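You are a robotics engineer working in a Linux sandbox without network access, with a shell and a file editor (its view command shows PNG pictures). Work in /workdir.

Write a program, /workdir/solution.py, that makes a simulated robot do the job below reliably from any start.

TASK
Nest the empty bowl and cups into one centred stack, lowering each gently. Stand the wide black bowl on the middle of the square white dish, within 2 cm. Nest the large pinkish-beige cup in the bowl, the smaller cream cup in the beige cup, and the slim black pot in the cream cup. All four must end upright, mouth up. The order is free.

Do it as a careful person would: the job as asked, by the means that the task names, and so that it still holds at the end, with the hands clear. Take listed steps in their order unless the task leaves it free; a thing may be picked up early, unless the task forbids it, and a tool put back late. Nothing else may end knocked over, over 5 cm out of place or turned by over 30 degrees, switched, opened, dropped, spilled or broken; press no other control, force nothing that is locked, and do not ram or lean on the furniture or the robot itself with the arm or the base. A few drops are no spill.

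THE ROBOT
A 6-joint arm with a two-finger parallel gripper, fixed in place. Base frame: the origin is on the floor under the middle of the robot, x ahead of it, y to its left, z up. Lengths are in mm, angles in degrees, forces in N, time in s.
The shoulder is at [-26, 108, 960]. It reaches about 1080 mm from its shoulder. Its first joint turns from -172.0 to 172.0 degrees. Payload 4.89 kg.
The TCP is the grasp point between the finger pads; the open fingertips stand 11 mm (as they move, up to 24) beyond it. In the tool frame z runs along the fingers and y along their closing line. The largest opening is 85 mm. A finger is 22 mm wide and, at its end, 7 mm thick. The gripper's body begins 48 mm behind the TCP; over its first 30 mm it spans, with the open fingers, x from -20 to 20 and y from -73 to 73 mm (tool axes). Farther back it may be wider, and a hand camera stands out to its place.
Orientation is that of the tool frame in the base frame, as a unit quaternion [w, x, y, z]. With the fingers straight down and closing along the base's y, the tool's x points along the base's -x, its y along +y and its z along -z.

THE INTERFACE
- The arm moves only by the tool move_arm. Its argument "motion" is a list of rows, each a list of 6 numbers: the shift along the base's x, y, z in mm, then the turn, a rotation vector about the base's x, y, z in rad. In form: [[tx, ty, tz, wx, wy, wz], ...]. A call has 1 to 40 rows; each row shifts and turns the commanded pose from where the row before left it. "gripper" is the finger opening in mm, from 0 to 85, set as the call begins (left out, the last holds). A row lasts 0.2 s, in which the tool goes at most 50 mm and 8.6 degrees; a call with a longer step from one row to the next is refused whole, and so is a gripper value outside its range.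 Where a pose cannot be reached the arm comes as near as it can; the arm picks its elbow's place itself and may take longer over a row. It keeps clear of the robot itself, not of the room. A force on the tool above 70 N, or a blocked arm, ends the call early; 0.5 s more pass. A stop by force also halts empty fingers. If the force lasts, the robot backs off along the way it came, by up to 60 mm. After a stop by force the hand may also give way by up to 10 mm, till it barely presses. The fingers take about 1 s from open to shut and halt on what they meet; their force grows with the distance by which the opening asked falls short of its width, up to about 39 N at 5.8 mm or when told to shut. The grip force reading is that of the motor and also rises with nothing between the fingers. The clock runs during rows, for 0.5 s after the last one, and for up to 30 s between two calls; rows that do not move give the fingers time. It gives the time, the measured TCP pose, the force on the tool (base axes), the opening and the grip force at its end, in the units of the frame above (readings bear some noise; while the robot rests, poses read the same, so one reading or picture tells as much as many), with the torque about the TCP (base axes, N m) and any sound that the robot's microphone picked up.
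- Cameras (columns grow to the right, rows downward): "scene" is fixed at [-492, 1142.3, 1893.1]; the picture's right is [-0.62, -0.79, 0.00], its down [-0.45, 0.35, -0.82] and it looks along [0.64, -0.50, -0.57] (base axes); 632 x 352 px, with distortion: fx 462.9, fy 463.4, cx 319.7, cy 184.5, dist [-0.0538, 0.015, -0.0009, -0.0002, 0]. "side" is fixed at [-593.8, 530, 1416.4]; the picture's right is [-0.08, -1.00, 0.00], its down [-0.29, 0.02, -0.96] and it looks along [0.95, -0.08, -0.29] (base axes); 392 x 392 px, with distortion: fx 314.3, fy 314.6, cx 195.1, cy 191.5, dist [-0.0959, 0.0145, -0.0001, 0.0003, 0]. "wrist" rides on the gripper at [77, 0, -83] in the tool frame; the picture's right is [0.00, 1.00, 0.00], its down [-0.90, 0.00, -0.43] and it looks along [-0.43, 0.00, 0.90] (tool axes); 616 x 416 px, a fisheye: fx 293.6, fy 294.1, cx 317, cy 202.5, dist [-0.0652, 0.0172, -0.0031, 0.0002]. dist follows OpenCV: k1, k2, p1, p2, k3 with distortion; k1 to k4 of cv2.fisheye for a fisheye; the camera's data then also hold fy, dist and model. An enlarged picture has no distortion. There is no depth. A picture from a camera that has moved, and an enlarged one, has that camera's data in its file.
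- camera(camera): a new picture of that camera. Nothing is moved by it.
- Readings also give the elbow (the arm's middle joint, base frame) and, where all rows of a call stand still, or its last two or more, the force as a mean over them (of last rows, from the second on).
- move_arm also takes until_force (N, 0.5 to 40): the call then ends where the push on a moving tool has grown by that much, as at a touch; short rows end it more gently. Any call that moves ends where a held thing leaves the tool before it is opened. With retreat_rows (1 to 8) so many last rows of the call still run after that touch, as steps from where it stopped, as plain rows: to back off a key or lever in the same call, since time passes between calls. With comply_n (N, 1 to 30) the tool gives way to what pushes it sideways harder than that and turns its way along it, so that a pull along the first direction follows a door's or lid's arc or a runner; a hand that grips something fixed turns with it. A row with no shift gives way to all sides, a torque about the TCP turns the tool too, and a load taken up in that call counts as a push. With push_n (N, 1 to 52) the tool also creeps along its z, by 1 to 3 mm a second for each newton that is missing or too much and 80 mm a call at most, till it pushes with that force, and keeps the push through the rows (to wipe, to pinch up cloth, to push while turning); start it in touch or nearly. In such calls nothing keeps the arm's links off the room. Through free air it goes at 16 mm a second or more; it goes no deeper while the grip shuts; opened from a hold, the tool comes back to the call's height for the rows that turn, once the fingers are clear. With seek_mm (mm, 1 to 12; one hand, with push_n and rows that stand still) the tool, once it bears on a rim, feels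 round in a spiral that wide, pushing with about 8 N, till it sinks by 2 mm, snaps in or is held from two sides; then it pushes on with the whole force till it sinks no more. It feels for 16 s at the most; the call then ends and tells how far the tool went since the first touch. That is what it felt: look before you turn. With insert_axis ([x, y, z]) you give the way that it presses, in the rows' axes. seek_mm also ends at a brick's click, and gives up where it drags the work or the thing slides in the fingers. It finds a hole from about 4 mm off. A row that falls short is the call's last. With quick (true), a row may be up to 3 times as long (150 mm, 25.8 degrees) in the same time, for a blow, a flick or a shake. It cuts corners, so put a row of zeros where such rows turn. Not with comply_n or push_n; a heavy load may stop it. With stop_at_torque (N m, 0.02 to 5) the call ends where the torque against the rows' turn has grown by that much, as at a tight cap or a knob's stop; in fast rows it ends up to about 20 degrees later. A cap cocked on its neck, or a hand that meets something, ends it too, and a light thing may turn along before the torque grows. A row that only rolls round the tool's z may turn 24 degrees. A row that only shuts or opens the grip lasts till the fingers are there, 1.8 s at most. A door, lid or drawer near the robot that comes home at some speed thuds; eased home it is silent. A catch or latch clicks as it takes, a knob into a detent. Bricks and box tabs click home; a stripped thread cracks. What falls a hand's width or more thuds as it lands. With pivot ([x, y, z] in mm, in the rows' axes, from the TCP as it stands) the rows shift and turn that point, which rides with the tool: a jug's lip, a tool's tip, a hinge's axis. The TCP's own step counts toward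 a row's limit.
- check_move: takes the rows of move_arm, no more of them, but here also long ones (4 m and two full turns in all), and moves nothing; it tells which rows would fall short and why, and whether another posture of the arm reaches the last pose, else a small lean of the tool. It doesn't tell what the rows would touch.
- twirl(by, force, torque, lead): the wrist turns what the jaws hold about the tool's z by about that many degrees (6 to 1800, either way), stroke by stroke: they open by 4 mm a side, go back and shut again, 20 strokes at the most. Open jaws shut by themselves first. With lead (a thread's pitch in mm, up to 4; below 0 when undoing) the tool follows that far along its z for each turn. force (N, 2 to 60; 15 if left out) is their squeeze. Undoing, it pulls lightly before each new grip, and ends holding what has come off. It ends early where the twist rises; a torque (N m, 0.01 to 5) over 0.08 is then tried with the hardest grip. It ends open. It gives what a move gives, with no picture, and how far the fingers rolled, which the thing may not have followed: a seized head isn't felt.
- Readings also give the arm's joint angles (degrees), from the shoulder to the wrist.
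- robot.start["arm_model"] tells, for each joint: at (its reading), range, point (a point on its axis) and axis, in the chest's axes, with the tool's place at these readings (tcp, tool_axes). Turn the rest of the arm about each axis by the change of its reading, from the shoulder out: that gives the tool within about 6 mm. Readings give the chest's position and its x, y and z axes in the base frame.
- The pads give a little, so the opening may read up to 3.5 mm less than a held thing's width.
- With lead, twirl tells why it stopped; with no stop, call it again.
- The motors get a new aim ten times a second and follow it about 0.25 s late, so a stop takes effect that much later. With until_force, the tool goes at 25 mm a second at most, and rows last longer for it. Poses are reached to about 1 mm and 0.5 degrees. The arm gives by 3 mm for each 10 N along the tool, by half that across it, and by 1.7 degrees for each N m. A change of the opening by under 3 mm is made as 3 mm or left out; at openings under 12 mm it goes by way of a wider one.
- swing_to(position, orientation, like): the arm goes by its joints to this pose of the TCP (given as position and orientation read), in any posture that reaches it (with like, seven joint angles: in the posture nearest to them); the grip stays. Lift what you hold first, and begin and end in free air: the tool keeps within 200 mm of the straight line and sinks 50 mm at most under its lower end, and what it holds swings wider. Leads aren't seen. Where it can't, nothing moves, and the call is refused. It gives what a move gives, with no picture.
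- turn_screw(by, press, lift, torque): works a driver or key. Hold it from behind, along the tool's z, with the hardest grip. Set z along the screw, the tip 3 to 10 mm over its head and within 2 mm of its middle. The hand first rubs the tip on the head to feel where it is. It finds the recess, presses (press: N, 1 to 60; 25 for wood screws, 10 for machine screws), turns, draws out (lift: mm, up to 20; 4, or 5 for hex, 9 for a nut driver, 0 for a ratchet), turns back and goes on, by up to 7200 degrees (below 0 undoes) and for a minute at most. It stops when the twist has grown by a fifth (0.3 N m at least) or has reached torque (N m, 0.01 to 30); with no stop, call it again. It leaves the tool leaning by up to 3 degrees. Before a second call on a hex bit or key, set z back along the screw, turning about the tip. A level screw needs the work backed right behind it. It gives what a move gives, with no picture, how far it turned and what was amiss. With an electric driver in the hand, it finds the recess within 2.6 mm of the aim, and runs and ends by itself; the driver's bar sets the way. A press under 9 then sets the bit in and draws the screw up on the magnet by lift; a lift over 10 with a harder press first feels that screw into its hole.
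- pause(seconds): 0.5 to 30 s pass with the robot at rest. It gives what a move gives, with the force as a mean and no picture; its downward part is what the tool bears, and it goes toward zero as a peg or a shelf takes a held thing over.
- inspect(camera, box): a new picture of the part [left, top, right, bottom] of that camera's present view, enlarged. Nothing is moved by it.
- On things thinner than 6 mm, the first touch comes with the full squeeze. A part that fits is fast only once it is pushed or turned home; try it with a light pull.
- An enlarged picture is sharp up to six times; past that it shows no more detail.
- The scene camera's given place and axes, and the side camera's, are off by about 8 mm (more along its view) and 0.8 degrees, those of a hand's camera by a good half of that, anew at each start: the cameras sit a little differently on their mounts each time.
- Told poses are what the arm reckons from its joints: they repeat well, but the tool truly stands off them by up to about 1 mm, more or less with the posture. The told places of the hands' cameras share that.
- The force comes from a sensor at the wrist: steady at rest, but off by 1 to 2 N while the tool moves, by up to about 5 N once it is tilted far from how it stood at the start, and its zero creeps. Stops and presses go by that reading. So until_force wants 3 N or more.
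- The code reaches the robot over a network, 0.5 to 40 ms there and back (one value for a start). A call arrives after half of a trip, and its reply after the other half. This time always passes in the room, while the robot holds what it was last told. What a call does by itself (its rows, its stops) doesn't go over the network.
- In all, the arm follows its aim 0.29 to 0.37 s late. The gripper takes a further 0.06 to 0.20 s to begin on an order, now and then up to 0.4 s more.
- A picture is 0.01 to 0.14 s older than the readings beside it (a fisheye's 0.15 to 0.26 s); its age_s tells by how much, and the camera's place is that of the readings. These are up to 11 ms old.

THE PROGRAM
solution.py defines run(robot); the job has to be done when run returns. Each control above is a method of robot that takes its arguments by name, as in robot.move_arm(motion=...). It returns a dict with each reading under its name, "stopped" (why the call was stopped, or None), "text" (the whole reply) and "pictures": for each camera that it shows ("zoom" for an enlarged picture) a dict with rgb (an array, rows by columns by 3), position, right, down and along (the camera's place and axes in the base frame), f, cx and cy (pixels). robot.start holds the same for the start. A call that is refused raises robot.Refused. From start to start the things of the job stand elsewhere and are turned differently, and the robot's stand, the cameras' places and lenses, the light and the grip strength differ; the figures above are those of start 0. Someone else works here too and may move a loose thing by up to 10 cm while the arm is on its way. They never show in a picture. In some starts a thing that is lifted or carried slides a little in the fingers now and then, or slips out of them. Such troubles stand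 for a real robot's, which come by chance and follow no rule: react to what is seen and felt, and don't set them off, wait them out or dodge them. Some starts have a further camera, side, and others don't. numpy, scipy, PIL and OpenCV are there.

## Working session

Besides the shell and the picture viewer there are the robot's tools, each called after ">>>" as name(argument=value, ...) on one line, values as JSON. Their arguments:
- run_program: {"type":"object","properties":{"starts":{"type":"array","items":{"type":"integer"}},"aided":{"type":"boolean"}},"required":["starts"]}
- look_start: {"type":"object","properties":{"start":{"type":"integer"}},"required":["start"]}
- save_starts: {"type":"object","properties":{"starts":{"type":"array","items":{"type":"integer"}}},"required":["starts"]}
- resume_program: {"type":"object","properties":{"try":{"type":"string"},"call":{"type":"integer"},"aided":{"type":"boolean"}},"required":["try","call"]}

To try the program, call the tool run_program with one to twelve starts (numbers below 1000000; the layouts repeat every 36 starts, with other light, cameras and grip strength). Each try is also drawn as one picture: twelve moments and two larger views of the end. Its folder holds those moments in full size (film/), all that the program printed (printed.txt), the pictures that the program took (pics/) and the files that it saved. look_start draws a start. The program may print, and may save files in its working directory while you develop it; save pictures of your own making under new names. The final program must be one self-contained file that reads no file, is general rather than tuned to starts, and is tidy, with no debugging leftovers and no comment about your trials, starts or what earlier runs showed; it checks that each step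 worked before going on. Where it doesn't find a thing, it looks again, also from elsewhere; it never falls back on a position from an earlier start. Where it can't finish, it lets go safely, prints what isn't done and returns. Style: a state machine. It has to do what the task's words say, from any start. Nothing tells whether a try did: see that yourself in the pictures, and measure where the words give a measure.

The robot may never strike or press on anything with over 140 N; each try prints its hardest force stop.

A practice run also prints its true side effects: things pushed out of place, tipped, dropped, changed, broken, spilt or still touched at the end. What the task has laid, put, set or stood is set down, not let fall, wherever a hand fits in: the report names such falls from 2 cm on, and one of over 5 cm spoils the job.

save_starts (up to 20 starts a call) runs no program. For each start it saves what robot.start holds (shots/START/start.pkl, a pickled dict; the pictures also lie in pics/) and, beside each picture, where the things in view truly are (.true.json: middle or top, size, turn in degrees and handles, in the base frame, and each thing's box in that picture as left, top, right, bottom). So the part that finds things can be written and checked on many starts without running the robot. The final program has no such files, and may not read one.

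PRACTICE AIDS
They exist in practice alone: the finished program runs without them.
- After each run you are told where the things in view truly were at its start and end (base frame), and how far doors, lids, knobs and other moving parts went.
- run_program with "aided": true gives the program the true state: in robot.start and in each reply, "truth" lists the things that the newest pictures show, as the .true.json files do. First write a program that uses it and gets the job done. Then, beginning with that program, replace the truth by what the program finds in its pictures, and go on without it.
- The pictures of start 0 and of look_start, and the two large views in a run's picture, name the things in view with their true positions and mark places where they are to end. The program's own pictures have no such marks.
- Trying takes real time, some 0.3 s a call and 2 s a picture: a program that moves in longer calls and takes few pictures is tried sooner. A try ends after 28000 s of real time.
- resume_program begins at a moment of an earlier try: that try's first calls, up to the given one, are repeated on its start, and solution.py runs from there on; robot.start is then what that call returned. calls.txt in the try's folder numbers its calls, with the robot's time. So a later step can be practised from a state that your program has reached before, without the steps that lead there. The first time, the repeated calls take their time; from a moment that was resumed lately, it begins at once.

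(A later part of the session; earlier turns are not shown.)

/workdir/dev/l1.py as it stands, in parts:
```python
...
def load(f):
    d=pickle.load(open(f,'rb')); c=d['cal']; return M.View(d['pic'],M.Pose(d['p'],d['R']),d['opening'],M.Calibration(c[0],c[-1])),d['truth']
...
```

```bash
cd /workdir && sed -n 660,960p dev/main.py; cat dev/tail.py
```

```text
            self.put_down()
            return self.approach
        return self.stage if self.grip is SLANT_GRIP else self.carry

    def stage(self):
        """Stands a slanted or badly held thing on a free spot, to take it anew from straight above."""
        spots = [spot for spot in self.vacated + [self.places[self.thing]]
                 if self.arm.reaches(Pose(spot + 230 * UP, tool_axes(self.arm.azimuth(spot))))
                 and self.room(np.r_[spot + 50 * UP, self.thing.top][None], [self.thing]) > 10]
        spot, tool = self.plan_placing(spots)
        self.places[self.thing] = spot
        if not self.bring_over(spot, tool) or not self.holding(self.look()):
            return self.recover
        self.put_down()
        return self.approach

    def carry(self):
        """Carries the thing to the stack, and measures both in one picture."""
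        expected, again = self.places[self.support], self.repeats(self.carry)
        _, tool = self.plan_placing([self.seat])
        lookout = self.lookout(self.seat, tool, self.carry_height() + (0, 50, 100)[again % 3])
        if not (self.arm.rise(self.carry_height(), step=8) and self.arm.travel(lookout, step=20)):
            return self.recover
        view = self.look()
        if not self.holding(view):
            return self.recover
        if not self.locate([view], self.support, expected, 140, expected[2]):
            if again % 3 < 2:
                return self.carry
            print(f"The {self.support.name} is not in its place")
            self.put_down()
            if self.support is DISH:
                return self.survey
            self.nested -= 1
            return self.check
        for lower in STACK[:self.nested - 1]:
            self.places[lower] = self.places[lower] + self.places[self.support] - expected
        if apart(self.places[self.support], expected) > 12:
            print(f"The {self.support.name} stands {apart(self.places[self.support], expected):.0f} mm from where it was")
            return self.carry
        return self.lower

    def lower(self):
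        """Lowers the thing until it stands, and lets go only if that is at the height of its seat."""
        if not self.bring_over(self.seat, self.arm.pose.tool):
            return self.recover
        miss = self.touch_down(self.seat)
        if self.arm.load_left:
            return self.recover
        if miss is None or miss > 4:
            print(f"The {self.thing.name} did not come to rest on its seat")
            return self.stage if self.repeats(self.lower) % 2 else self.carry
        self.let_go()
        self.seated.add(self.thing)
        return self.check

    def check(self):
        """Looks into the stack from two sides: does the thing stand upright in its middle?"""
        thing, seat, tool = self.thing, self.seat, tool_axes(self.arm.azimuth(self.seat))
        views = [self.look_from(self.lookout(seat + side * tool[:, 1], tool, seat[2] + 200)) for side in (-30, 30)]
        if not self.locate(views, thing, seat, 25, seat[2]):
            return self.search
        off = apart(self.places[thing], seat)
        if off > OFF_CENTRE or thing not in self.seated:
            print(f"The {thing.name} may not sit well; seating it anew")
            return self.approach
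        print(f"The {thing.name} stands {off:.1f} mm from the middle of the {self.support.name}")
        self.nested += 1
        return self.approach if self.nested < len(STACK) else self.finish

    def recover(self):
        """The thing is not in the hand as it should be: gets the hand free and looks for the thing."""
        print(f"The {self.thing.name} has slipped")
        self.robot.pause(seconds=1.5)
        self.arm.fingers(0)
        if self.pinching():
            self.put_down()
            return self.approach
        position, tool = self.arm.pose
        self.places[self.thing] = np.r_[(position + tool @ self.held)[:2], COUNTER]
        self.held = None
        return self.check if apart(self.places[self.thing], self.seat) < 110 else self.search

    def search(self):
        """Looks for the thing round its last place, from three sides."""
        last = self.places[self.thing]
        self.unsure.add(self.thing)
        radius = np.clip(apart(last, self.arm.shoulder) - 60, 380, 760)
        views = [self.look_out(self.arm.azimuth(last), radius, height, turn)
                 for height, turn in ((240, 80), (290, 0), (240, -80))]
        return self.approach if self.locate(views, self.thing, last, 280) else self.survey

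    def finish(self):
        self.arm.rise(COUNTER + 300)
        print("Done: the bowl, both cups and the pot are nested on the dish")

    def give_up(self, reason):
        """Sets down what is held, clears the hand and tells what is left."""
        try:
            if self.held is not None:
                self.put_down()
            self.arm.rise(COUNTER + 250)
        except (Stuck, self.robot.Refused) as trouble:
            print(f"The hand could not be cleared: {trouble}")
        left = ", ".join(thing.name for thing in STACK[self.nested:]) or "nothing"
        print(f"Stopped, because {reason}. Not nested: {left}")

    # ---- looking

    def look(self):
        picture = self.robot.camera(camera="wrist")["pictures"]["wrist"]
        return View(picture, self.arm.pose, self.arm.opening, self.calibration)

    def look_from(self, pose, **options):
        """Goes to the pose with an empty hand, and looks."""
        self.arm.rise(COUNTER + FREE_HEIGHT)
        self.arm.travel(pose, **options)
        return self.look()

    def look_out(self, azimuth, radius, height, turn):
        """A view from high up, with the hand leaning outwards and turned about its fingers."""
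        tool = rotation("z", azimuth) @ rotation("y", -15.0) @ tool_axes(turn)
        return self.look_from(Pose(self.arm.polar(azimuth, radius, COUNTER + height), tool))

    @staticmethod
    def lookout(point, tool, height):
        """The pose at that height from which the camera sees the point past a held thing."""
        ray, camera = tool[:, 2], tool @ CAMERA
        return Pose(point - camera + ray * (height + camera[2] - point[2]) / ray[2], tool)

    def locate(self, views, thing, centre, radius, height=COUNTER):
        """Looks for the thing within the radius, and notes its place if it is found."""
        feet = plan_grid(centre - radius, centre + radius, 4.0, height).reshape(-1, 3)
        feet = feet[(apart(feet, centre) < radius) & (apart(feet, self.arm.shoulder) > 200)]
        if self.back is not None:
            feet = feet[feet[:, :2] @ self.back < self.rear]
        raised = height > COUNTER + 1
        stacked = STACK[:self.nested + 1] if raised or thing is self.support else ()
        for other, foot in self.places.items():
            if other is not thing and other not in stacked:
                feet = feet[apart(feet, foot) > thing.base + other.base - 5]
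        sighting = find(views, thing, feet, thing in self.unsure and thing in TALL and not raised)
        if sighting:
            self.note(thing, sighting)
        else:
            self.unsure.add(thing)
        return sighting is not None

    def note(self, thing, sighting):
        self.places[thing] = sighting.foot
        self.toppled.pop(thing, None)
        if sighting.lying:
            self.toppled[thing] = sighting.yaw

    def pinching(self):
        """Whether shut fingers are kept apart by something."""
        return self.grip.hold == 0 and self.arm.opening > 1.0

    def holding(self, view):
        """Whether the thing hangs in the hand. If so, notes just where, and masks it in the view."""
        if self.grip.hold == 0 and not self.pinching():
            return False
        thing, (position, tool) = self.thing, view.hand
        sideways = np.arange(-8.0, 9.0, 4.0)
        feet = position + tool @ self.held + list(product(sideways, sideways, np.arange(-27.0, 13.0, 3.0)))
        best = rate([view], thing, feet, 0.0, 2.0, 8)[0].argmax()
        sighting = refine([view], thing, feet[best], free_height=True)
        if sighting.score < 0.8 * MIN_SCORE or sighting.foot[2] < self.places[thing][2] + 4:
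            return False
        self.held = (sighting.foot - position) @ tool
        around = np.linspace(0, 2 * np.pi, 32)
        view.hide(sighting.foot + np.r_[ring(thing.base, 0.0, around), ring(thing.top, thing.height, around)])
        return True

    def hold_depth(self):
        """How far the fingertips reach below the held thing's rim."""
        return self.thing.height + (self.hold.tool @ (self.held - UP * fingertip(self.arm.opening)))[2]

    # ---- planning

    def stance(self):
        """The middle of the present thing's base, and its axes."""
        if self.thing not in self.toppled:
            return self.places[self.thing], np.eye(3)
        (base, axes), turn = lying_frame(self.thing), rotation("z", self.toppled[self.thing])
        return self.places[self.thing] + turn @ base, turn @ axes

    def grasp_pose(self, hold):
        base, axes = self.stance()
        return Pose(base + axes @ hold.position, axes @ hold.tool)

    def room(self, balls, ignored):
        """The least gap between the balls and the things."""
        gaps = [np.inf]
        for thing, foot in self.places.items():
            if thing not in ignored:
                beside = np.maximum(apart(balls[:, :3], foot) - footprint(thing), 0)
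                above = np.maximum(balls[:, 2] - foot[2] - thing.height, 0)
                gaps.append((np.hypot(beside, above) - balls[:, 3]).min())
        return min(gaps)

    def merit(self, pose, opening, foot):
        """Favours poses with room round the arm, the hand away from the clutter and the wrist little turned."""
        hand = self.arm.hand_balls(pose, opening)
        ignored = STACK[:self.nested + 1] if foot[2] > COUNTER + 1 else [self.thing]
        room = self.room(np.r_[hand, self.arm.link_balls(pose)], ignored)
        low = hand[hand[:, 2] - hand[:, 3] < COUNTER + 110]
        behind = np.max((low[:, :2] - foot[:2]) @ self.back + low[:, 3], initial=0.0)
        return min(room, 25.0) - 0.2 * behind - 0.04 * abs(self.arm.twist(pose)) if room > -8 else -np.inf

    def holds(self):
        """The ways to take the thing, each as a cost, a grip and a pose on it.

        A standing thing is taken as steeply as the arm's reach allows. A toppled one is taken
        at a slant that keeps the hand off the counter both before and after it is turned up.
        """
        thing, azimuth = self.thing, self.arm.azimuth(self.places[self.thing])
        if thing in self.toppled:
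            ways = [(0.3 * abs(slant - 45), heading, sign * slant)
                    for slant in np.arange(25.0, 61.0, 5.0) for heading, sign in ((0.0, 1), (180.0, -1))]
        else:
            ways = [(0.0, azimuth + turn, 0.0) for turn in np.arange(-90.0, 91.0, 15.0)]
            ways += [(0.5 * slant, azimuth + turn, slant)
                     for slant in np.arange(5.0, 66.0, 5.0) for turn in np.arange(-30.0, 31.0, 15.0)]
        for cost, heading, slant in ways:
            grip = SLANT_GRIP if slant and thing is not BOWL else GRIPS[thing]
            for hold in hand_on(thing, grip, heading, slant):
                if self.arm.clears_counter(Pose(hold.position + COUNTER * UP, hold.tool)):
                    yield cost + 30 * (grip is SLANT_GRIP), grip, hold

    def plan_grasp(self):
        """The best grip and pose on the thing that the arm can get into."""
        options = []
        for cost, grip, hold in self.holds():
            pose = self.grasp_pose(hold)
            if self.arm.reaches(pose) and self.arm.reaches(Pose(pose.position + 35 * UP, pose.tool)):
                options.append((self.merit(pose, grip.enter, self.places[self.thing]) - cost, grip, hold))
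        return best_of(options, f"the hand cannot get at the {self.thing.name}")

    def plan_placing(self, spots, headroom=CARRY_HEIGHT):
        """The best of the spots for the held thing, and the tool's axes for setting it there upright."""
        lean = rotation("z", -heading_of(self.hold.tool)) @ self.hold.tool
        options = []
        for spot, turn in product(spots, np.arange(-135.0, 136.0, 15.0)):
            tool = rotation("z", self.arm.azimuth(spot) + turn) @ lean
            pose = Pose(spot - tool @ self.held, tool)
            poses = [pose, Pose(pose.position + headroom * UP, tool)]
            if spot[2] > COUNTER + 1:
                poses.append(self.lookout(spot, tool, self.carry_height()))
            if all(map(self.arm.reaches, poses)):
                options.append((self.merit(pose, self.grip.leave, spot), spot, tool))
        return best_of(options, f"there is no place in reach for the {self.thing.name}")

    # ---- handling

    def carry_height(self):
        """The TCP's height at which the held thing passes over all others."""
        return COUNTER + CARRY_HEIGHT - (self.hold.tool @ self.held)[2]

    def bring_over(self, spot, tool):
        """Carries the held thing to right above a spot; False if it slipped out."""
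        above = Pose(np.r_[(spot - tool @ self.held)[:2], self.carry_height()], tool)
        return self.arm.rise(above.position[2], step=8) and self.arm.travel(above, step=20)

    def touch_down(self, spot):
        """Lowers the held thing until it is borne. Tells how high over the spot, or None if nothing bore it."""
        tool = self.arm.pose.tool
        down = spot - tool @ self.held
        free = self.arm.pose.position[2] < down[2] + 10 or self.arm.straight(down + 10 * UP, step=5, until_force=4)
        if free and self.arm.straight(down - 14 * UP, step=1.5, until_force=3):
            return None
        return self.arm.pose.position[2] - down[2]

    def put_down(self):
        """Stands the held thing on its last place and lets go of it."""
        spot, (position, tool) = self.places[self.thing], self.arm.pose
        if apart(position + tool @ self.held, spot) > 12:
            self.bring_over(*self.plan_placing([spot], headroom=0.0))
        self.touch_down(spot)
        self.let_go()

    def let_go(self):
        self.arm.fingers(self.grip.leave)
        self.held = None
        self.withdraw()

    def withdraw(self):
        position, tool = self.arm.pose
        self.arm.straight(position - 70 * tool[:, 2], step=10)


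def run(robot):
    Job(robot).run()


# ======== development harness (never in the final file)
import pickle as _pk, sys as _sys, time as _time, traceback as _tb
np.set_printoptions(precision=1, suppress=True, linewidth=200)
_TN={DISH:'pill dish',BOWL:'tint bowl',BEIGE:'brush cup',CREAM:'dosing cup',POT:'brush pot'}
class _Proxy:
    def __init__(s,r): s._r=r; s.start=r.start; s.Refused=r.Refused; s.truth={}; s.note(r.start)
    def note(s,x):
        if 'heard' in x.get('text','') or 'left the tool' in (x.get('stopped') or ''): print('   !!',x.get('time'),x.get('position'),x.get('heard'),[k for k in x if k not in s.start],x.get('stopped'))
        tr=x.get('truth')
        if tr:
            if isinstance(tr,dict): tr=tr.get('things',tr)
            for t in tr:
                if 'centre' in t and 'size' in t: s.truth[t['name']]=t
        return x
    def __getattr__(s,n):
        f=getattr(s._r,n); return lambda **k: s.note(f(**k))
def run(robot):
    out=_sys.stdout; _sys.stdout=open('log.txt','w',buffering=1)
    rb=_Proxy(robot); job=Job(rb); n=[0]; cur=['']; seen=[]
    def tfoot(th):
        t=rb.truth.get(_TN[th]); return None if t is None else np.array([*t['centre'][:2],t['foot_top_z'][0] if t['tilt']<45 else COUNTER])
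    look=job.look
    def lk():
        v=look(); seen.append(v); del seen[:-3]; name=f'{n[0]:02d}_{cur[0]}'; n[0]+=1
        _pk.dump(dict(pic=v.picture,p=v.hand.position,R=v.hand.tool,opening=v.opening,truth=dict(rb.truth),cal=tuple(job.calibration)),open(name+'.pkl','wb')); cv2.imwrite(name+'.png',v.picture['rgb'][...,::-1]); return v
    job.look=lk
    def wrap(name):
        f=getattr(job,name)
        def g():
            th=STACK[min(job.nested,4)]; SCENARIO(job,rb,name,th); cur[0]=name+'_'+th.name.split()[0][:2]+th.name.split()[1]; t0=_time.process_time(); nx=f(); r=job.arm.reading; s=''
            if name=='survey':
                s=f'cal {job.calibration.mount} '+' '.join(f'{t.name[6:]}{(job.places[t]-tfoot(t))[:2]}' for t in job.places if tfoot(t) is not None)
                _pk.dump(tuple(job.calibration),open('cal.pk','wb'))
            elif tfoot(th) is not None:
                p,R=job.arm.pose
                if job.held is not None and name in('lift','carry'): s=f'held err {p+R@job.held-tfoot(th)} depth {job.hold_depth():.0f} tilt {rb.truth[_TN[th]]["tilt"]}'
                elif name in('approach','check','search'): s=f'place err {job.places[th]-tfoot(th)} true {tfoot(th)} tilt {rb.truth[_TN[th]]["tilt"]} {job.toppled.get(th,"")}'
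                if name=='check' and th is CREAM and nx.__name__=='approach':
                    p=tfoot(th)+5*UP; F=plan_grid(p-25,p+25,4.,p[2]).reshape(-1,3); b=[s_.score for _,s_ in sightings(seen[-2:],POT,F,False)]; s+=f' FALSEPOT {b}'
                if name=='check': s+=f' score {refine(seen[-2:],th,tfoot(th)).score:.2f}'
                if name=='carry' and tfoot(job.support) is not None: s+=f' support err {job.places[job.support]-tfoot(job.support)}'
            print(f'[{r["time"]:5.1f}] {cur[0]:18s}-> {getattr(nx,"__name__",None)!s:9s} p {job.arm.pose.position} op {r["opening"]} {s} cpu {_time.process_time()-t0:.1f} {(r.get("stopped") or "")[:70]}')
            return nx
        g.__name__=name; setattr(job,name,g)
    for name in STATES: wrap(name)
    try: job.run()
    except Exception: _tb.print_exc(file=_sys.stdout); _tb.print_exc(file=out)
STATES='survey approach grasp lift stage carry lower check recover search finish'.split()

def SCENARIO(job,rb,name,th): pass
```

```bash
cd /workdir && ls runs | tail -8; ls runs/015_start14; cat runs/015_start14/log.txt | cut -c1-220; cat runs/015_start14/calls.txt | cut -c1-160 | head -130
```

```text
014_start46
014_start47
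014_start52
015_start1
015_start14
015_start18
015_start24
015_start5
00_survey_blbowl.pkl
00_survey_blbowl.png
01_survey_blbowl.pkl
01_survey_blbowl.png
02_survey_blbowl.pkl
02_survey_blbowl.png
03_survey_blbowl.pkl
03_survey_blbowl.png
04_survey_blbowl.pkl
04_survey_blbowl.png
05_survey_blbowl.pkl
05_survey_blbowl.png
06_survey_blbowl.pkl
06_survey_blbowl.png
07_approach_blbowl.pkl
07_approach_blbowl.png
08_approach_blbowl.pkl
08_approach_blbowl.png
09_lift_blbowl.pkl
09_lift_blbowl.png
10_carry_blbowl.pkl
10_carry_blbowl.png
11_check_blbowl.pkl
11_check_blbowl.png
12_check_blbowl.pkl
12_check_blbowl.png
13_approach_becup.pkl
13_approach_becup.png
14_approach_becup.pkl
14_approach_becup.png
15_lift_becup.pkl
15_lift_becup.png
16_search_becup.pkl
16_search_becup.png
17_search_becup.pkl
17_search_becup.png
18_search_becup.pkl
18_search_becup.png
19_approach_becup.pkl
19_approach_becup.png
20_search_becup.pkl
20_search_becup.png
21_search_becup.pkl
21_search_becup.png
22_search_becup.pkl
22_search_becup.png
23_survey_becup.pkl
23_survey_becup.png
24_survey_becup.pkl
24_survey_becup.png
25_survey_becup.pkl
25_survey_becup.png
26_survey_becup.pkl
26_survey_becup.png
27_survey_becup.pkl
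27_survey_becup.png
28_survey_becup.pkl
28_survey_becup.png
29_survey_becup.pkl
29_survey_becup.png
30_survey_becup.pkl
30_survey_becup.png
31_survey_becup.pkl
31_survey_becup.png
32_survey_becup.pkl
32_survey_becup.png
33_survey_becup.pkl
33_survey_becup.png
34_survey_becup.pkl
34_survey_becup.png
35_survey_becup.pkl
35_survey_becup.png
36_survey_becup.pkl
36_survey_becup.png
37_survey_becup.pkl
37_survey_becup.png
38_survey_becup.pkl
38_survey_becup.png
39_survey_becup.pkl
39_survey_becup.png
40_survey_becup.pkl
40_survey_becup.png
41_survey_becup.pkl
41_survey_becup.png
42_survey_becup.pkl
42_survey_becup.png
43_survey_becup.pkl
43_survey_becup.png
44_survey_becup.pkl
44_survey_becup.png
45_survey_becup.pkl
45_survey_becup.png
46_survey_becup.pkl
46_survey_becup.png
47_survey_becup.pkl
47_survey_becup.png
48_survey_becup.pkl
48_survey_becup.png
49_survey_becup.pkl
49_survey_becup.png
50_survey_becup.pkl
50_survey_becup.png
cal.pk
calls.txt
film
film.png
log.txt
pics
printed.txt
solution.py
[ 42.6] survey_blbowl     -> approach  p [ 389.2 -453.  1139.7] op 85.2 cal [-1.  -0.7 -4.4  0.2  0.3  0.2] dish[-0.5 -1.8] cup[-1.2  0. ] cup[-1.2  0. ] bowl[-1.2  1. ] pot[-0.8  2.5] cpu 21.0 
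[ 77.9] approach_blbowl   -> grasp     p [428.1 805.  980.2] op 29.5 place err [-1. -1.  0.] true [483. 808. 880.] tilt 0  cpu 0.3 
[ 82.9] grasp_blbowl      -> lift      p [432.7 804.5 934.3] op 4.3  cpu 0.0 
[ 85.1] lift_blbowl       -> carry     p [432.3 804.4 959. ] op 4.3 held err [ 0.1 -0.4  1. ] depth 28 tilt 1 cpu 0.1 
[ 95.7] carry_blbowl      -> lower     p [ 526.4  313.  1066.4] op 4.3 held err [-0.6 -0.6 -0.5] depth 28 tilt 1 support err [-1.2  0.5  0. ] cpu 0.3 
[111.1] lower_blbowl      -> check     p [ 445.7  283.8 1008.2] op 24.7  cpu 0.0 
The black bowl stands 0.4 mm from the middle of the white dish
[116.2] check_blbowl      -> approach  p [ 539.2  309.9 1084.2] op 24.7 place err [-1.  -0.2  0. ] true [488. 246. 884.] tilt 0  score 0.43 cpu 0.2 
[120.7] approach_becup    -> grasp     p [ 370.6  245.8 1006.7] op 85.2 place err [-1.8  0.5  0. ] true [372. 245. 880.] tilt 0  cpu 0.2 
[125.7] grasp_becup       -> lift      p [370.4 245.4 960.4] op 68.4  cpu 0.0 
[127.9] lift_becup        -> carry     p [370.5 245.4 985.9] op 68.4 held err [-1.9  0.   0.5] depth 31 tilt 0 cpu 0.1 
   !! 130.4 [370.0, 245.3, 1055.9] None ["joints allow a turn about the tool's z of", 'stopped in row 10'] stopped in row 10: the held thing left the tool; the commanded pose is now the measured one
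[130.4] carry_becup       -> recover   p [ 370.   245.3 1055.9] op 36.7 held err [134.9  82.9  95.5] depth 37 tilt 127 support err [-1.  -0.2  0. ] cpu 0.0 stopped in row 10: the held thing left the tool; the commanded p
The beige cup has slipped
   !! 132.4 [370.0, 245.4, 1055.9] thud, thud ['mean force', 'heard'] None
[133.6] recover_becup     -> search    p [ 370.   245.4 1055.9] op 0.0  cpu 0.0 
[145.8] search_becup      -> approach  p [ 358.2  235.6 1120.1] op 0.0 place err [243.9 -41.7 880. ] true [397. 198.   0.] tilt 0 273.375 cpu 6.5 
[158.2] approach_becup    -> search    p [ 643.3  107.6 1050.6] op 80.4 place err [243.9 -41.7 880. ] true [397. 198.   0.] tilt 0 273.375 cpu 0.9 
[169.0] search_becup      -> survey    p [ 582.9  142.1 1120.5] op 79.9 place err [243.9 -41.7 880. ] true [397. 198.   0.] tilt 0 273.375 cpu 7.2 
Looking again for the beige cup
[220.7] survey_becup      -> survey    p [ 389.2 -453.1 1139.3] op 79.9 cal [-1.  -0.7 -4.4  0.2  0.3  0.2] dish[-1.2  0.5] bowl[-1.  -0.2] cup[-1.5  0. ] pot[-0.2  1. ] cpu 90.4 
Looking again for the beige cup
[293.9] survey_becup      -> survey    p [ 204.   499.9 1140.1] op 79.9 cal [-1.  -0.7 -4.4  0.2  0.3  0.2] dish[-1.2  0.5] bowl[-1.  -0.2] cup[-1.2  0.2] pot[-1.  2.] cpu 88.6 
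Looking again for the beige cup
[366.8] survey_becup      -> survey    p [ 300.2 -416.  1140.8] op 79.9 cal [-1.  -0.7 -4.4  0.2  0.3  0.2] dish[-1.2  0.5] bowl[-1.  -0.2] cup[-1.2  0. ] pot[-1.   3.2] cpu 89.7 
[439.9] survey_becup      -> approach  p [ 287.8  511.5 1139.1] op 79.9 cal [-1.  -0.7 -4.4  0.2  0.3  0.2] dish[-1.2  0.5] bowl[-1.  -0.2] cup[ 39. 751.] cup[-1.2  0.2] pot[-0.8  2.2] cpu 94.1 
Stopped, because the hand cannot get at the beige cup. Not nested: beige cup, cream cup, black pot
1 5.5 s move_arm
2 5.5 s camera
3 12.2 s move_arm
4 12.2 s camera
5 17.8 s move_arm
6 17.9 s camera
7 24.5 s move_arm
8 24.5 s camera
9 30.2 s move_arm
10 30.2 s camera
11 36.9 s move_arm
12 36.9 s camera
13 42.6 s move_arm
14 42.6 s camera
15 72.1 s move_arm
16 75.9 s move_arm
17 75.9 s camera
18 77.9 s move_arm
19 77.9 s camera
20 81.0 s move_arm
21 82.9 s move_arm
22 85.1 s move_arm
23 85.1 s camera
24 89.1 s move_arm
25 95.7 s move_arm
26 95.8 s camera
27 98.0 s move_arm
28 103.9 s move_arm
29 106.8 s move_arm
30 108.5 s move_arm
31 111.1 s move_arm
32 112.8 s move_arm
33 114.6 s move_arm
34 114.6 s camera
35 116.2 s move_arm
36 116.2 s camera
37 118.7 s move_arm
38 118.7 s camera
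39 120.7 s move_arm
40 120.7 s camera
41 123.8 s move_arm
42 125.7 s move_arm
43 127.9 s move_arm
44 127.9 s camera
45 130.4 s move_arm
46 132.4 s pause
47 133.6 s move_arm
48 138.1 s move_arm
49 138.1 s camera
50 141.9 s move_arm
51 141.9 s camera
52 145.8 s move_arm
53 145.8 s camera
54 158.2 s move_arm
55 158.2 s camera
56 161.3 s move_arm
57 161.3 s camera
58 165.2 s move_arm
59 165.2 s camera
60 169.0 s move_arm
61 169.0 s camera
62 183.6 s move_arm
63 183.6 s camera
64 190.3 s move_arm
65 190.3 s camera
66 196.0 s move_arm
67 196.0 s camera
68 202.7 s move_arm
69 202.7 s camera
70 208.3 s move_arm
71 208.3 s camera
72 215.0 s move_arm
73 215.0 s camera
74 220.7 s move_arm
75 220.7 s camera
76 256.8 s move_arm
77 256.8 s camera
78 263.4 s move_arm
79 263.5 s camera
80 269.1 s move_arm
81 269.1 s camera
82 275.8 s move_arm
83 275.8 s camera
84 281.5 s move_arm
85 281.5 s camera
86 288.2 s move_arm
87 288.2 s camera
88 293.9 s move_arm
89 293.9 s camera
90 329.7 s move_arm
91 329.7 s camera
92 336.4 s move_arm
93 336.4 s camera
94 342.1 s move_arm
95 342.1 s camera
96 348.8 s move_arm
97 348.8 s camera
98 354.4 s move_arm
99 354.4 s camera
100 361.1 s move_arm
101 361.1 s camera
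102 366.8 s move_arm
103 366.8 s camera
104 402.8 s move_arm
105 402.9 s camera
106 409.5 s move_arm
107 409.5 s camera
108 415.2 s move_arm
109 415.2 s camera
110 421.9 s move_arm
111 421.9 s camera
112 427.6 s move_arm
113 427.6 s camera
114 434.2 s move_arm
115 434.2 s camera
116 439.9 s move_arm
117 439.9 s camera
```

View /workdir/runs/015_start14/film.png

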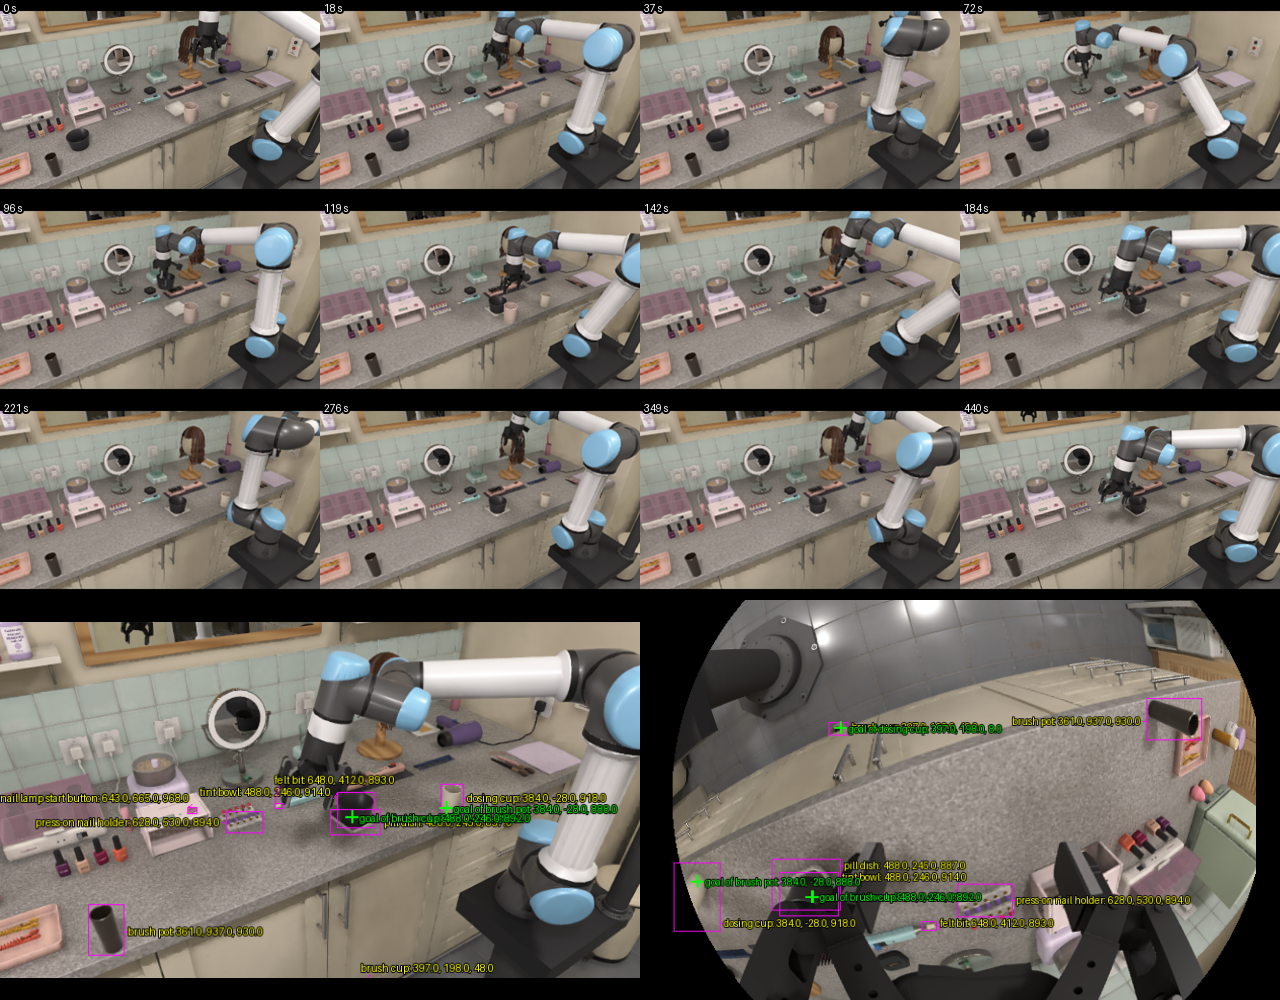

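```bash
cd /workdir && cat > dev/wig.py <<'E'
import pickle,glob,sys
for f in sorted(glob.glob(sys.argv[1]+'/*.pkl')):
    d=pickle.load(open(f,'rb'))
    t=d['truth'].get('wig stand')
    print(f.split('/')[-1], d['p'].round(), t and (t['centre'],t['size']))
print({k:(v['centre'],v['size']) for k,v in d['truth'].items()})
E
python3 dev/wig.py runs/015_start14 | cut -c1-2500
```

```text
00_survey_blbowl.pkl [ 287.  512. 1141.] None
01_survey_blbowl.pkl [ 450.  403. 1211.] None
02_survey_blbowl.pkl [ 563.  245. 1140.] None
03_survey_blbowl.pkl [ 617.   59. 1210.] ([828.0, -100.0, 1048.0], [170.0, 170.0, 336.0])
04_survey_blbowl.pkl [ 604. -136. 1140.] ([828.0, -100.0, 1048.0], [170.0, 170.0, 336.0])
05_survey_blbowl.pkl [ 524. -312. 1211.] ([828.0, -100.0, 1048.0], [170.0, 170.0, 336.0])
06_survey_blbowl.pkl [ 389. -453. 1140.] ([828.0, -100.0, 1048.0], [170.0, 170.0, 336.0])
07_approach_blbowl.pkl [ 411.  787. 1047.] ([828.0, -100.0, 1048.0], [170.0, 170.0, 336.0])
08_approach_blbowl.pkl [428. 805. 980.] ([828.0, -100.0, 1048.0], [170.0, 170.0, 336.0])
09_lift_blbowl.pkl [432. 804. 959.] ([828.0, -100.0, 1048.0], [170.0, 170.0, 336.0])
10_carry_blbowl.pkl [ 526.  313. 1066.] ([828.0, -100.0, 1048.0], [170.0, 170.0, 336.0])
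11_check_blbowl.pkl [ 568.  258. 1084.] ([828.0, -100.0, 1048.0], [170.0, 170.0, 336.0])
12_check_blbowl.pkl [ 539.  310. 1084.] ([828.0, -100.0, 1048.0], [170.0, 170.0, 336.0])
13_approach_becup.pkl [ 370.  246. 1071.] ([828.0, -100.0, 1048.0], [170.0, 170.0, 336.0])
14_approach_becup.pkl [ 371.  246. 1007.] ([828.0, -100.0, 1048.0], [170.0, 170.0, 336.0])
15_lift_becup.pkl [370. 245. 986.] ([828.0, -100.0, 1048.0], [170.0, 170.0, 336.0])
16_search_becup.pkl [ 358.  237. 1120.] ([828.0, -100.0, 1048.0], [170.0, 170.0, 336.0])
17_search_becup.pkl [ 358.  237. 1170.] ([828.0, -100.0, 1048.0], [170.0, 170.0, 336.0])
18_search_becup.pkl [ 358.  236. 1120.] ([828.0, -100.0, 1048.0], [170.0, 170.0, 336.0])
19_approach_becup.pkl [ 643.  108. 1051.] ([817.0, -93.0, 1048.0], [170.0, 170.0, 336.0])
20_search_becup.pkl [ 583.  140. 1120.] ([817.0, -93.0, 1048.0], [170.0, 170.0, 336.0])
21_search_becup.pkl [ 583.  140. 1170.] ([817.0, -93.0, 1048.0], [170.0, 170.0, 336.0])
22_search_becup.pkl [ 583.  142. 1120.] ([817.0, -93.0, 1048.0], [170.0, 170.0, 336.0])
23_survey_becup.pkl [ 288.  511. 1140.] ([817.0, -93.0, 1048.0], [170.0, 170.0, 336.0])
24_survey_becup.pkl [ 449.  403. 1210.] ([817.0, -93.0, 1048.0], [170.0, 170.0, 336.0])
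25_survey_becup.pkl [ 564.  245. 1139.] ([817.0, -93.0, 1048.0], [170.0, 170.0, 336.0])
26_survey_becup.pkl [ 617.   59. 1210.] ([817.0, -93.0, 1048.0], [170.0, 170.0, 336.0])
27_survey_becup.pkl [ 604. -136. 1141.] ([817.0, -93.0, 1048.0], [170.0, 170.0, 336.0])
28_survey_becup.pkl [ 524. -313. 1211.] ([817.0, -93.0, 1048.0], [170.0, 170.0, 336.0])
29_survey_becup.pkl [ 389. -453. 1139.] ([817.0, -93.0, 1048.0], [170.0, 170.0, 336.0])
30_survey_becup.pkl [ 421. -374. 1140.] ([817.0, -93.0, 1048.0], [170.0, 170.0, 336.0])
31_survey_becup.pkl [ 527. -228. 1210.] ([817.0, -93.0, 1048.0], [170.0, 170.0, 336.0])
32_survey_becup.pkl [ 578.  -54. 1141.] ([817.0, -93.0, 1048.0], [170.0, 170.0, 336.0])
33_survey_becup.pkl [ 564.  126. 1211.] ([817.0, -93.0, 1048.0], [170.0, 170.0, 336.0])
34_survey_becup.pkl [ 492.  291. 1139.] ([817.0, -93.0, 1048.0], [170.0, 170.0, 336.0])
35_survey_becup.pkl [ 366.  420. 1209.] ([817.0, -93.0, 1048.0], [170.0, 170.0, 336.0])
36_survey_becup.pkl [ 204.  500. 1140.] ([817.0, -93.0, 1048.0], [170.0, 170.0, 336.0])
37_survey_becup.pkl [ 300.  416. 1140.] ([817.0, -93.0, 1048.0], [170.0, 170.0, 336.0])
38_survey_becup.pkl [ 428.  308. 1210.] ([817.0, -93.0, 1048.0], [170.0, 170.0, 336.0])
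39_survey_becup.pkl [ 511.  165. 1141.] ([817.0, -93.0, 1048.0], [170.0, 170.0, 336.0])
40_survey_becup.pkl [ 540.   -0. 1211.] ([817.0, -93.0, 1048.0], [170.0, 170.0, 336.0])
41_survey_becup.pkl [ 511. -165. 1140.] ([817.0, -93.0, 1048.0], [170.0, 170.0, 336.0])
42_survey_becup.pkl [ 428. -308. 1210.] ([817.0, -93.0, 1048.0], [170.0, 170.0, 336.0])
43_survey_becup.pkl [ 300. -416. 1141.] ([817.0, -93.0, 1048.0], [170.0, 170.0, 336.0])
44_survey_becup.pkl [ 389. -453. 1141.] ([817.0, -93.0, 1048.0], [170.0, 170.0, 336.0])
45_survey_becup.pkl [ 524. -313. 1211.] ([817.0, -93.0, 1048.0], [170.0, 170.0, 336.0])
46_survey_becup.pkl [ 603. -136. 1139.] ([817.0, -93.0, 1048.0], [170.0, 170.0, 336.0])
47_survey_becup.pkl [ 617.   59. 1210.] ([817.0, -93.0, 1048.0], [170.0, 170.0, 336.0])
48_survey_becup.pkl [ 564.  246. 1140.] ([817.0, -93.0, 1048.0], [170.0, 170.0, 336.0])
49_survey_becup.pkl [ 449.  402. 1210.] ([817.0, -93.0, 1048.0], [170.0, 170.0, 336.0])
50_survey_becup.pkl [ 288.  512. 1139.] ([817.0, -93.0, 1048.0], [170.0, 170.0, 336.0])
{'tint bowl': ([488.0, 246.0, 914.0], [104.0, 99.0, 60.0]), 'pill dish': ([488.0, 245.0, 887.0], [110.0, 110.0, 14.0]), 'brush cup': ([397.0, 198.0, 48.0], [72.0, 68.0, 95.0]), 'dosing cup': ([384.0, -28.0, 918.0], [56.0, 53.0, 75.0]), 'brush pot': ([361.0, 937.0, 930.0], [44.0, 42.0, 100.0]), 'press-on nail holder': ([628.0, 530.0, 894.0], [104.0, 26.0, 28.0]), 'nail buffer': ([648.0, 323.0, 893.0], [115.0, 26.0, 26.0]), 'heated hair brush': ([648.0, 70.0, 901.0], [270.0, 58.0, 36.0]), 'powder compact': ([753.0, 280.0, 885.0], [66.0, 66.0, 11.0]), 'heat mat': ([648.0, 70.0, 881.0], [300.0, 90.0, 3.0]), 'wig stand': ([817.0, -93.0, 1048.0], [170.0, 170.0, 336.0]), 'wig': ([817.0, -101.0, 1121.0], [168.0, 166.0, 241.0]), 'comb': ([633.0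, -200.0, 883.0], [170.0, 36.0, 6.0]), 'hair dryer': ([760.0, -382.0, 922.0], [185.0, 207.0, 84.0]), 'powder brush': ([470.0, -400.0, 888.0], [22.0, 22.0, 158.0]), 'hair dryer plug': ([620.0, -739.0, 1000.0], [36.0, 40.0, 43.0]), 'make-up mirror': ([878.0, 430.0, 988.0], [229.0, 140.0, 217.0]), 'nail polish cap': ([646.0, 955.0, 936.0], [18.0, 18.0, 36.0]), 'nail polish bottle': ([646.0, 955.0, 905.0], [28.0, 22.0, 50.0]), 'nail lamp': ([673.0, 710.0, 922.0], [170.0, 120.0, 85.0])}
```

```bash
cd /workdir && for f in $(grep -l "has slipped" runs/*/log.txt); do echo "== $f"; grep -B3 -A4 "has slipped" $f | grep -v '!!' | cut -c1-175; done | head -120
```

```text
== runs/008_start0/log.txt
[151.5] approach_crcup    -> grasp     p [ 428.3  -43.  1003.6] op 9.9 place err [-0.4  0.5  8.8] true [429. -43. 880.] tilt 0 cpu 0.2 
[155.7] grasp_crcup       -> lift      p [428.1 -41.8 972. ] op 25.8  cpu 0.0 
[157.9] lift_crcup        -> recover   p [428.4 -42.2 996.7] op 25.8 held err [-0.1 -0.9 33.5] depth 15 tilt 0 cpu 0.1 
The cream cup has slipped
[161.3] recover_crcup     -> search    p [428.4 -42.2 996.6] op 25.8  cpu 0.0 
[174.6] search_crcup      -> approach  p [ 437.9  -43.7 1129.2] op 25.8 place err [-2.4  0.6  8.8] true [429. -42. 880.] tilt 0 cpu 0.4 
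[180.6] approach_crcup    -> grasp     p [ 427.6  -41.4 1003.9] op 9.9 place err [-0.6  0.6  8.8] true [429. -42. 880.] tilt 0 cpu 0.2 
[185.0] grasp_crcup       -> lift      p [429.1 -41.4 971.8] op 25.8  cpu 0.0 
[187.2] lift_crcup        -> recover   p [428.8 -41.3 996.9] op 25.8 held err [-0.9 -0.3 33.9] depth 15 tilt 0 cpu 0.1 
The cream cup has slipped
[190.6] recover_crcup     -> search    p [428.9 -41.3 996.9] op 25.8  cpu 0.0 
[203.9] search_crcup      -> approach  p [ 437.9  -42.6 1129.5] op 25.8 place err [-2.8 -0.   8.8] true [429. -41. 880.] tilt 0 cpu 0.4 
[209.9] approach_crcup    -> grasp     p [ 428.3  -41.1 1002.3] op 9.9 place err [-0.6 -0.   8.8] true [429. -41. 880.] tilt 0 cpu 0.2 
[214.3] grasp_crcup       -> lift      p [428.3 -41.1 973. ] op 25.8  cpu 0.0 
[216.6] lift_crcup        -> recover   p [428.3 -41.1 998. ] op 25.8 held err [-0.6 -0.  33.8] depth 14 tilt 0 cpu 0.1 
The cream cup has slipped
[219.9] recover_crcup     -> search    p [428.3 -41.1 997.9] op 25.8  cpu 0.0 
[233.2] search_crcup      -> approach  p [ 438.5  -42.6 1129.2] op 25.8 place err [-2.8  0.2  8.8] true [429. -41. 880.] tilt 0 cpu 0.4 
[239.3] approach_crcup    -> grasp     p [ 428.3  -41.4 1003.4] op 9.9 place err [-0.8  0.2  8.8] true [429. -41. 880.] tilt 0 cpu 0.2 
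[243.4] grasp_crcup       -> lift      p [428.2 -40.5 971.7] op 25.8  cpu 0.0 
[245.7] lift_crcup        -> recover   p [428.7 -40.5 997. ] op 25.8 held err [-0.3  0.2 34.1] depth 15 tilt 0 cpu 0.1 
The cream cup has slipped
[249.1] recover_crcup     -> search    p [428.7 -40.5 997. ] op 25.8  cpu 0.0 
[262.4] search_crcup      -> approach  p [ 437.6  -42.3 1129. ] op 25.8 place err [-2.8  1.   8.8] true [429. -41. 880.] tilt 0 cpu 0.4 
[268.4] approach_crcup    -> grasp     p [ 428.1  -40.1 1003. ] op 9.9 place err [-1.1  0.7  8.8] true [429. -41. 880.] tilt 0 cpu 0.2 
[272.6] grasp_crcup       -> lift      p [428.6 -40.1 972.3] op 25.8  cpu 0.0 
[274.8] lift_crcup        -> recover   p [428.4 -40.  997.3] op 25.8 held err [-0.3 -1.2 33.8] depth 15 tilt 0 cpu 0.1 
The cream cup has slipped
[278.2] recover_crcup     -> search    p [428.4 -40.  997.2] op 25.8  cpu 0.0 
[291.5] search_crcup      -> approach  p [ 437.3  -41.4 1129.3] op 25.8 place err [-2.   0.1  8.8] true [428. -39. 880.] tilt 0 cpu 0.4 
[297.5] approach_crcup    -> grasp     p [ 427.7  -39.3 1003. ] op 9.9 place err [-0.3  0.1  8.8] true [428. -39. 880.] tilt 0 cpu 0.2 
[301.9] grasp_crcup       -> lift      p [427.7 -38.4 971.4] op 25.8  cpu 0.0 
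[304.1] lift_crcup        -> recover   p [428.1 -38.6 996.9] op 25.8 held err [ 0.1 -0.1 34.3] depth 16 tilt 0 cpu 0.1 
The cream cup has slipped
[307.5] recover_crcup     -> search    p [428.1 -38.6 996.8] op 25.8  cpu 0.0 
[320.8] search_crcup      -> approach  p [ 438.5  -40.1 1129.2] op 25.8 place err [-2.1  0.9  8.8] true [428. -39. 880.] tilt 0 cpu 0.4 
[326.8] approach_crcup    -> grasp     p [ 427.5  -37.8 1003.8] op 9.9 place err [-0.1  0.9  8.8] true [428. -39. 880.] tilt 0 cpu 0.2 
[330.9] grasp_crcup       -> lift      p [428.1 -37.9 971.3] op 25.8  cpu 0.0 
--
[370.1] grasp_crcup       -> lift      p [523.6 438.6 985.8] op 25.8  cpu 0.0 
[376.0] lift_crcup        -> carry     p [ 523.2  438.6 1107.7] op 26.5 held err [ -9.8   2.8 125.2] depth 10 tilt 0 cpu 0.1 
[378.4] carry_crcup       -> recover   p [ 580.1  490.7 1156.8] op 26.5 held err [ 47.7  47.4 174.3] depth 10 tilt 0 support err [-0.4  0.2  8.8] cpu 0.1 
The cream cup has slipped
[381.8] recover_crcup     -> search    p [ 580.2  490.6 1156.8] op 26.5  cpu 0.0 
[393.2] search_crcup      -> survey    p [ 528.7  445.6 1128.5] op 26.5 place err [47.8 47.3 -5.2] true [524. 439. 894.] tilt 0 cpu 0.4 
Looking again for the cream cup
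[437.6] survey_crcup      -> survey    p [ 389.  -452.8 1149.3] op 26.5 cal [ -3.4   1.9 -10.4  -0.5   0.2   0.1] 888.8 dish[-0.9  0.2] cup[-0.4  0.2] bowl[ 0.3 -0.5] pot[-1.7
== runs/008_start1/log.txt
The cream cup did not come to rest on its seat; looking again
[263.9] lower_crcup       -> carry     p [581.9 424.5 970.6] op 25.5  cpu 0.0 
[270.9] carry_crcup       -> recover   p [ 658.2  417.5 1101.9] op 25.5 held err [  39.3 -108.   152.8] depth 14 tilt 87 support err [0.2 0.  7.2] cpu 0.1 
The cream cup has slipped
[274.3] recover_crcup     -> search    p [ 658.1  417.6 1102. ] op 25.5  cpu 0.0 
[286.9] search_crcup      -> survey    p [ 609.5  383.  1126.7] op 25.5 place err [  39.2 -107.9   22.2] true [619. 525. 865.] tilt 87 cpu 0.4 
Looking again for the cream cup
[331.6] survey_crcup      -> survey    p [ 389.5 -453.2 1146.3] op 25.5 cal [ -5.6   4.4 -12.6  -0.1  -0.    0.3] 887.2 dish[-0.8  0.8] cup[0.2 0. ] bowl[0.7 0.2] pot[-2.3 -2.
== runs/008_start18/log.txt
[ 83.4] lift_blbowl       -> carry     p [ 891.1   92.8 1088.7] op 5.2 held err [-0.3  2.1 13. ] depth 19 tilt 1 cpu 0.1 
[ 85.8] carry_blbowl      -> lower     p [ 776.1   54.2 1087.3] op 5.2 held err [ 0.9  1.5 12.6] depth 18 tilt 1 support err [ 0.8  2.2 13.3] cpu 0.3 
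[ 87.7] lower_blbowl      -> recover   p [ 704.    78.5 1088.9] op 0.0  cpu 0.0 stopped in row 6: the held thing left the tool; the commanded pose is 
The black bowl has slipped
[ 91.0] recover_blbowl    -> check     p [ 704.2   78.4 1088.8] op 0.0  cpu 0.0 
[ 92.6] check_blbowl      -> search    p [ 780.3   33.9 1096.9] op 0.0 place err [  496.  -1001.3   893.3] true [ 208. 1032.    0.] tilt 0 cpu 0.0 
[104.0] search_blbowl     -> survey    p [ 643.8   27.3 1132.3] op 0.0 place err [  496.  -1001.3   893.3] true [ 208. 1032.    0.] tilt 0 cpu 0.1 
Looking again for the black bowl
== runs/008_start5/log.txt
[ 75.5] grasp_blbowl      -> lift      p [464.1 548.5 941.6] op 4.0  cpu 0.0 
[ 81.6] lift_blbowl       -> carry     p [ 463.8  548.1 1071.5] op 4.0 held err [-0.5  0.1  0.8] depth 21 tilt 1 cpu 0.1 
[ 83.6] carry_blbowl      -> recover   p [ 585.5  460.  1072. ] op 0.0 held err [ 29.7 -34.7 129.1] depth 21 tilt 0 support err [-0.6 -0.4 -0.6] cpu 0.0 stopped in row 9: the 
The black bowl has slipped
[ 86.8] recover_blbowl    -> search    p [ 585.5  460.1 1072. ] op 0.0  cpu 0.0 
[ 97.9] search_blbowl     -> approach  p [ 564.5  384.  1120.2] op 0.0 place err [-0.4 -0.9 -0.6] true [582. 455. 880.] tilt 0 cpu 0.4 
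[104.2] approach_blbowl   -> grasp     p [545.  495.7 979.6] op 30.0 place err [-1.1 -0.4 -0.6] true [582. 455. 880.] tilt 0 cpu 0.3 
[108.9] grasp_blbowl      -> lift      p [548.4 493.1 941.3] op 2.6  cpu 0.0 
== runs/009_start14/log.txt
[120.1] approach_becup    -> grasp     p [ 369.9  246.  1006.7] op 85.2 place err [-1.5  0.5  0. ] true [372. 245. 880.] tilt 0 cpu 0.3 
[124.9] grasp_becup       -> lift      p [371.2 245.3 960.7] op 68.4  cpu 0.0 
[127.1] lift_becup        -> recover   p [371.4 245.2 986.2] op 68.4 held err [-1.3  0.4 24.5] depth 31 tilt 0 cpu 0.1 
The beige cup has slipped
[135.6] recover_becup     -> search    p [ 371.   245.5 1054.6] op 85.2  cpu 0.0 
[147.8] search_becup      -> approach  p [ 357.2  236.1 1118.8] op 85.2 place err [-1.5  1.   0. ] true [372. 245. 880.] tilt 0 cpu 0.4 
[153.0] approach_becup    -> grasp     p [ 370.1  246.1 1005.8] op 85.2 place err [-1.8  1.   0. ] true [372. 245. 880.] tilt 0 cpu 0.2 
[157.8] grasp_becup       -> lift      p [370.  246.1 961.2] op 67.7  cpu 0.0 
== runs/009_start18/log.txt
[158.8] grasp_crcup       -> lift      p [ 314.9 -492.   961.1] op 31.2  cpu 0.0 
[165.0] lift_crcup        -> carry     p [ 314.8 -491.5 1089.3] op 31.2 held err [-0.2  0.8  1.7] depth 18 tilt 1 cpu 0.1 
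[173.6] carry_crcup       -> recover   p [ 759.8  -24.2 1089.1] op 28.8 held err [398.6 495.8 144.5] depth 18 tilt 87 support err [-0.2  0.7  0. ] cpu 0.1 
The cream cup has slipped
[177.0] recover_crcup     -> search    p [ 759.8  -24.3 1089.2] op 28.8  cpu 0.0 
[189.6] search_crcup      -> survey    p [ 700.3  -21.7 1119.6] op 28.8 place err [398.6 495.7  15. ] true [ 361. -519.  865.] tilt 87 cpu 0.4 
Looking again for the cream cup
[231.9] survey_crcup      -> survey    p [ 288.4  511.5 1138.7] op 28.8 cal [-0.1  0.2  0.   0.3 -0.2  0.1] dish[1.1 0.5] cup[-0.2  0.7] bowl[1.6 0.2] pot[ 2.3 -0.8] cpu 5.2 
== runs/015_start1/log.txt
[208.2] lift_blpot        -> stage     p [617.  747.9 986.5] op 41.2 held err [-0.2 -0.9  0.9] depth 41 tilt 0 cpu 0.1 
[209.7] stage_blpot       -> recover   p [ 614.3  744.1 1019.8] op 18.5  cpu 0.0 stopped in row 5: the held thing left the tool; the commanded pose is 
The black pot has slipped
[212.9] recover_blpot     -> search    p [ 614.2  744.  1019.7] op 0.0  cpu 0.0 
[226.5] search_blpot      -> approach  p [ 514.5  608.7 1119.4] op 0.0 place err [-0.3  0.2  0. ] true [629. 759. 880.] tilt 0  cpu 1.8 
[233.6] approach_blpot    -> grasp     p [ 607.   749.2 1017.4] op 80.0 place err [-0.3 -0.2  0. ] true [629. 759. 880.] tilt 0  cpu 0.6 
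[239.2] grasp_blpot       -> lift      p [626.6 757.9 961.3] op 43.2  cpu 0.0 
== runs/015_start14/log.txt
[127.9] lift_becup        -> carry     p [370.5 245.4 985.9] op 68.4 held err [-1.9  0.   0.5] depth 31 tilt 0 cpu 0.1 
[130.4] carry_becup       -> recover   p [ 370.   245.3 1055.9] op 36.7 held err [134.9  82.9  95.5] depth 37 tilt 127 support err [-1.  -0.2  0. ] cpu 0.0 stopped in row 10: 
The beige cup has slipped
[133.6] recover_becup     -> search    p [ 370.   245.4 1055.9] op 0.0  cpu 0.0 
[145.8] search_becup      -> approach  p [ 358.2  235.6 1120.1] op 0.0 place err [243.9 -41.7 880. ] true [397. 198.   0.] tilt 0 273.375 cpu 6.5 
[158.2] approach_becup    -> search    p [ 643.3  107.6 1050.6] op 80.4 place err [243.9 -41.7 880. ] true [397. 198.   0.] tilt 0 273.375 cpu 0.9 
== runs/015_start18/log.txt
[118.6] lift_becup        -> carry     p [ 528.3 -211.7  986.2] op 68.5 held err [ 0.9 -0.3  0.4] depth 31 tilt 0 cpu 0.1 
[120.2] carry_becup       -> recover   p [ 527.8 -211.7 1021.1] op 40.5 held err [ 0.7  0.7 60.3] depth 36 tilt 0 support err [ 0.6 -0.5  0. ] cpu 0.0 stopped in row 5: the he
The beige cup has slipped
[123.4] recover_becup     -> search    p [ 527.9 -211.6 1021.1] op 0.0  cpu 0.0 
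[137.1] search_becup      -> approach  p [ 475.  -186.4 1119.5] op 0.0 place err [0.8 0.1 0. ] true [ 528. -212.  880.] tilt 0  cpu 14.4 
[157.2] approach_becup    -> grasp     p [ 529.1 -211.8 1006.3] op 84.8 place err [0.8 0.1 0. ] true [ 528. -212.  880.] tilt 0  cpu 1.1 
[161.9] grasp_becup       -> lift      p [ 528.9 -211.6  961.1] op 68.0  cpu 0.0 
== runs/015_start24/log.txt
[118.5] lift_becup        -> carry     p [628.6  66.4 985.4] op 68.8 held err [-0.3  0.1  1.1] depth 32 tilt 0 cpu 0.1 
[121.7] carry_becup       -> recover   p [ 628.5   66.5 1090. ] op 40.5 held err [ 49.8 -76.8 130.7] depth 38 tilt 87 support err [ 0.6 -0.7  0. ] cpu 0.0 stopped in row 14: t
The beige cup has slipped
```

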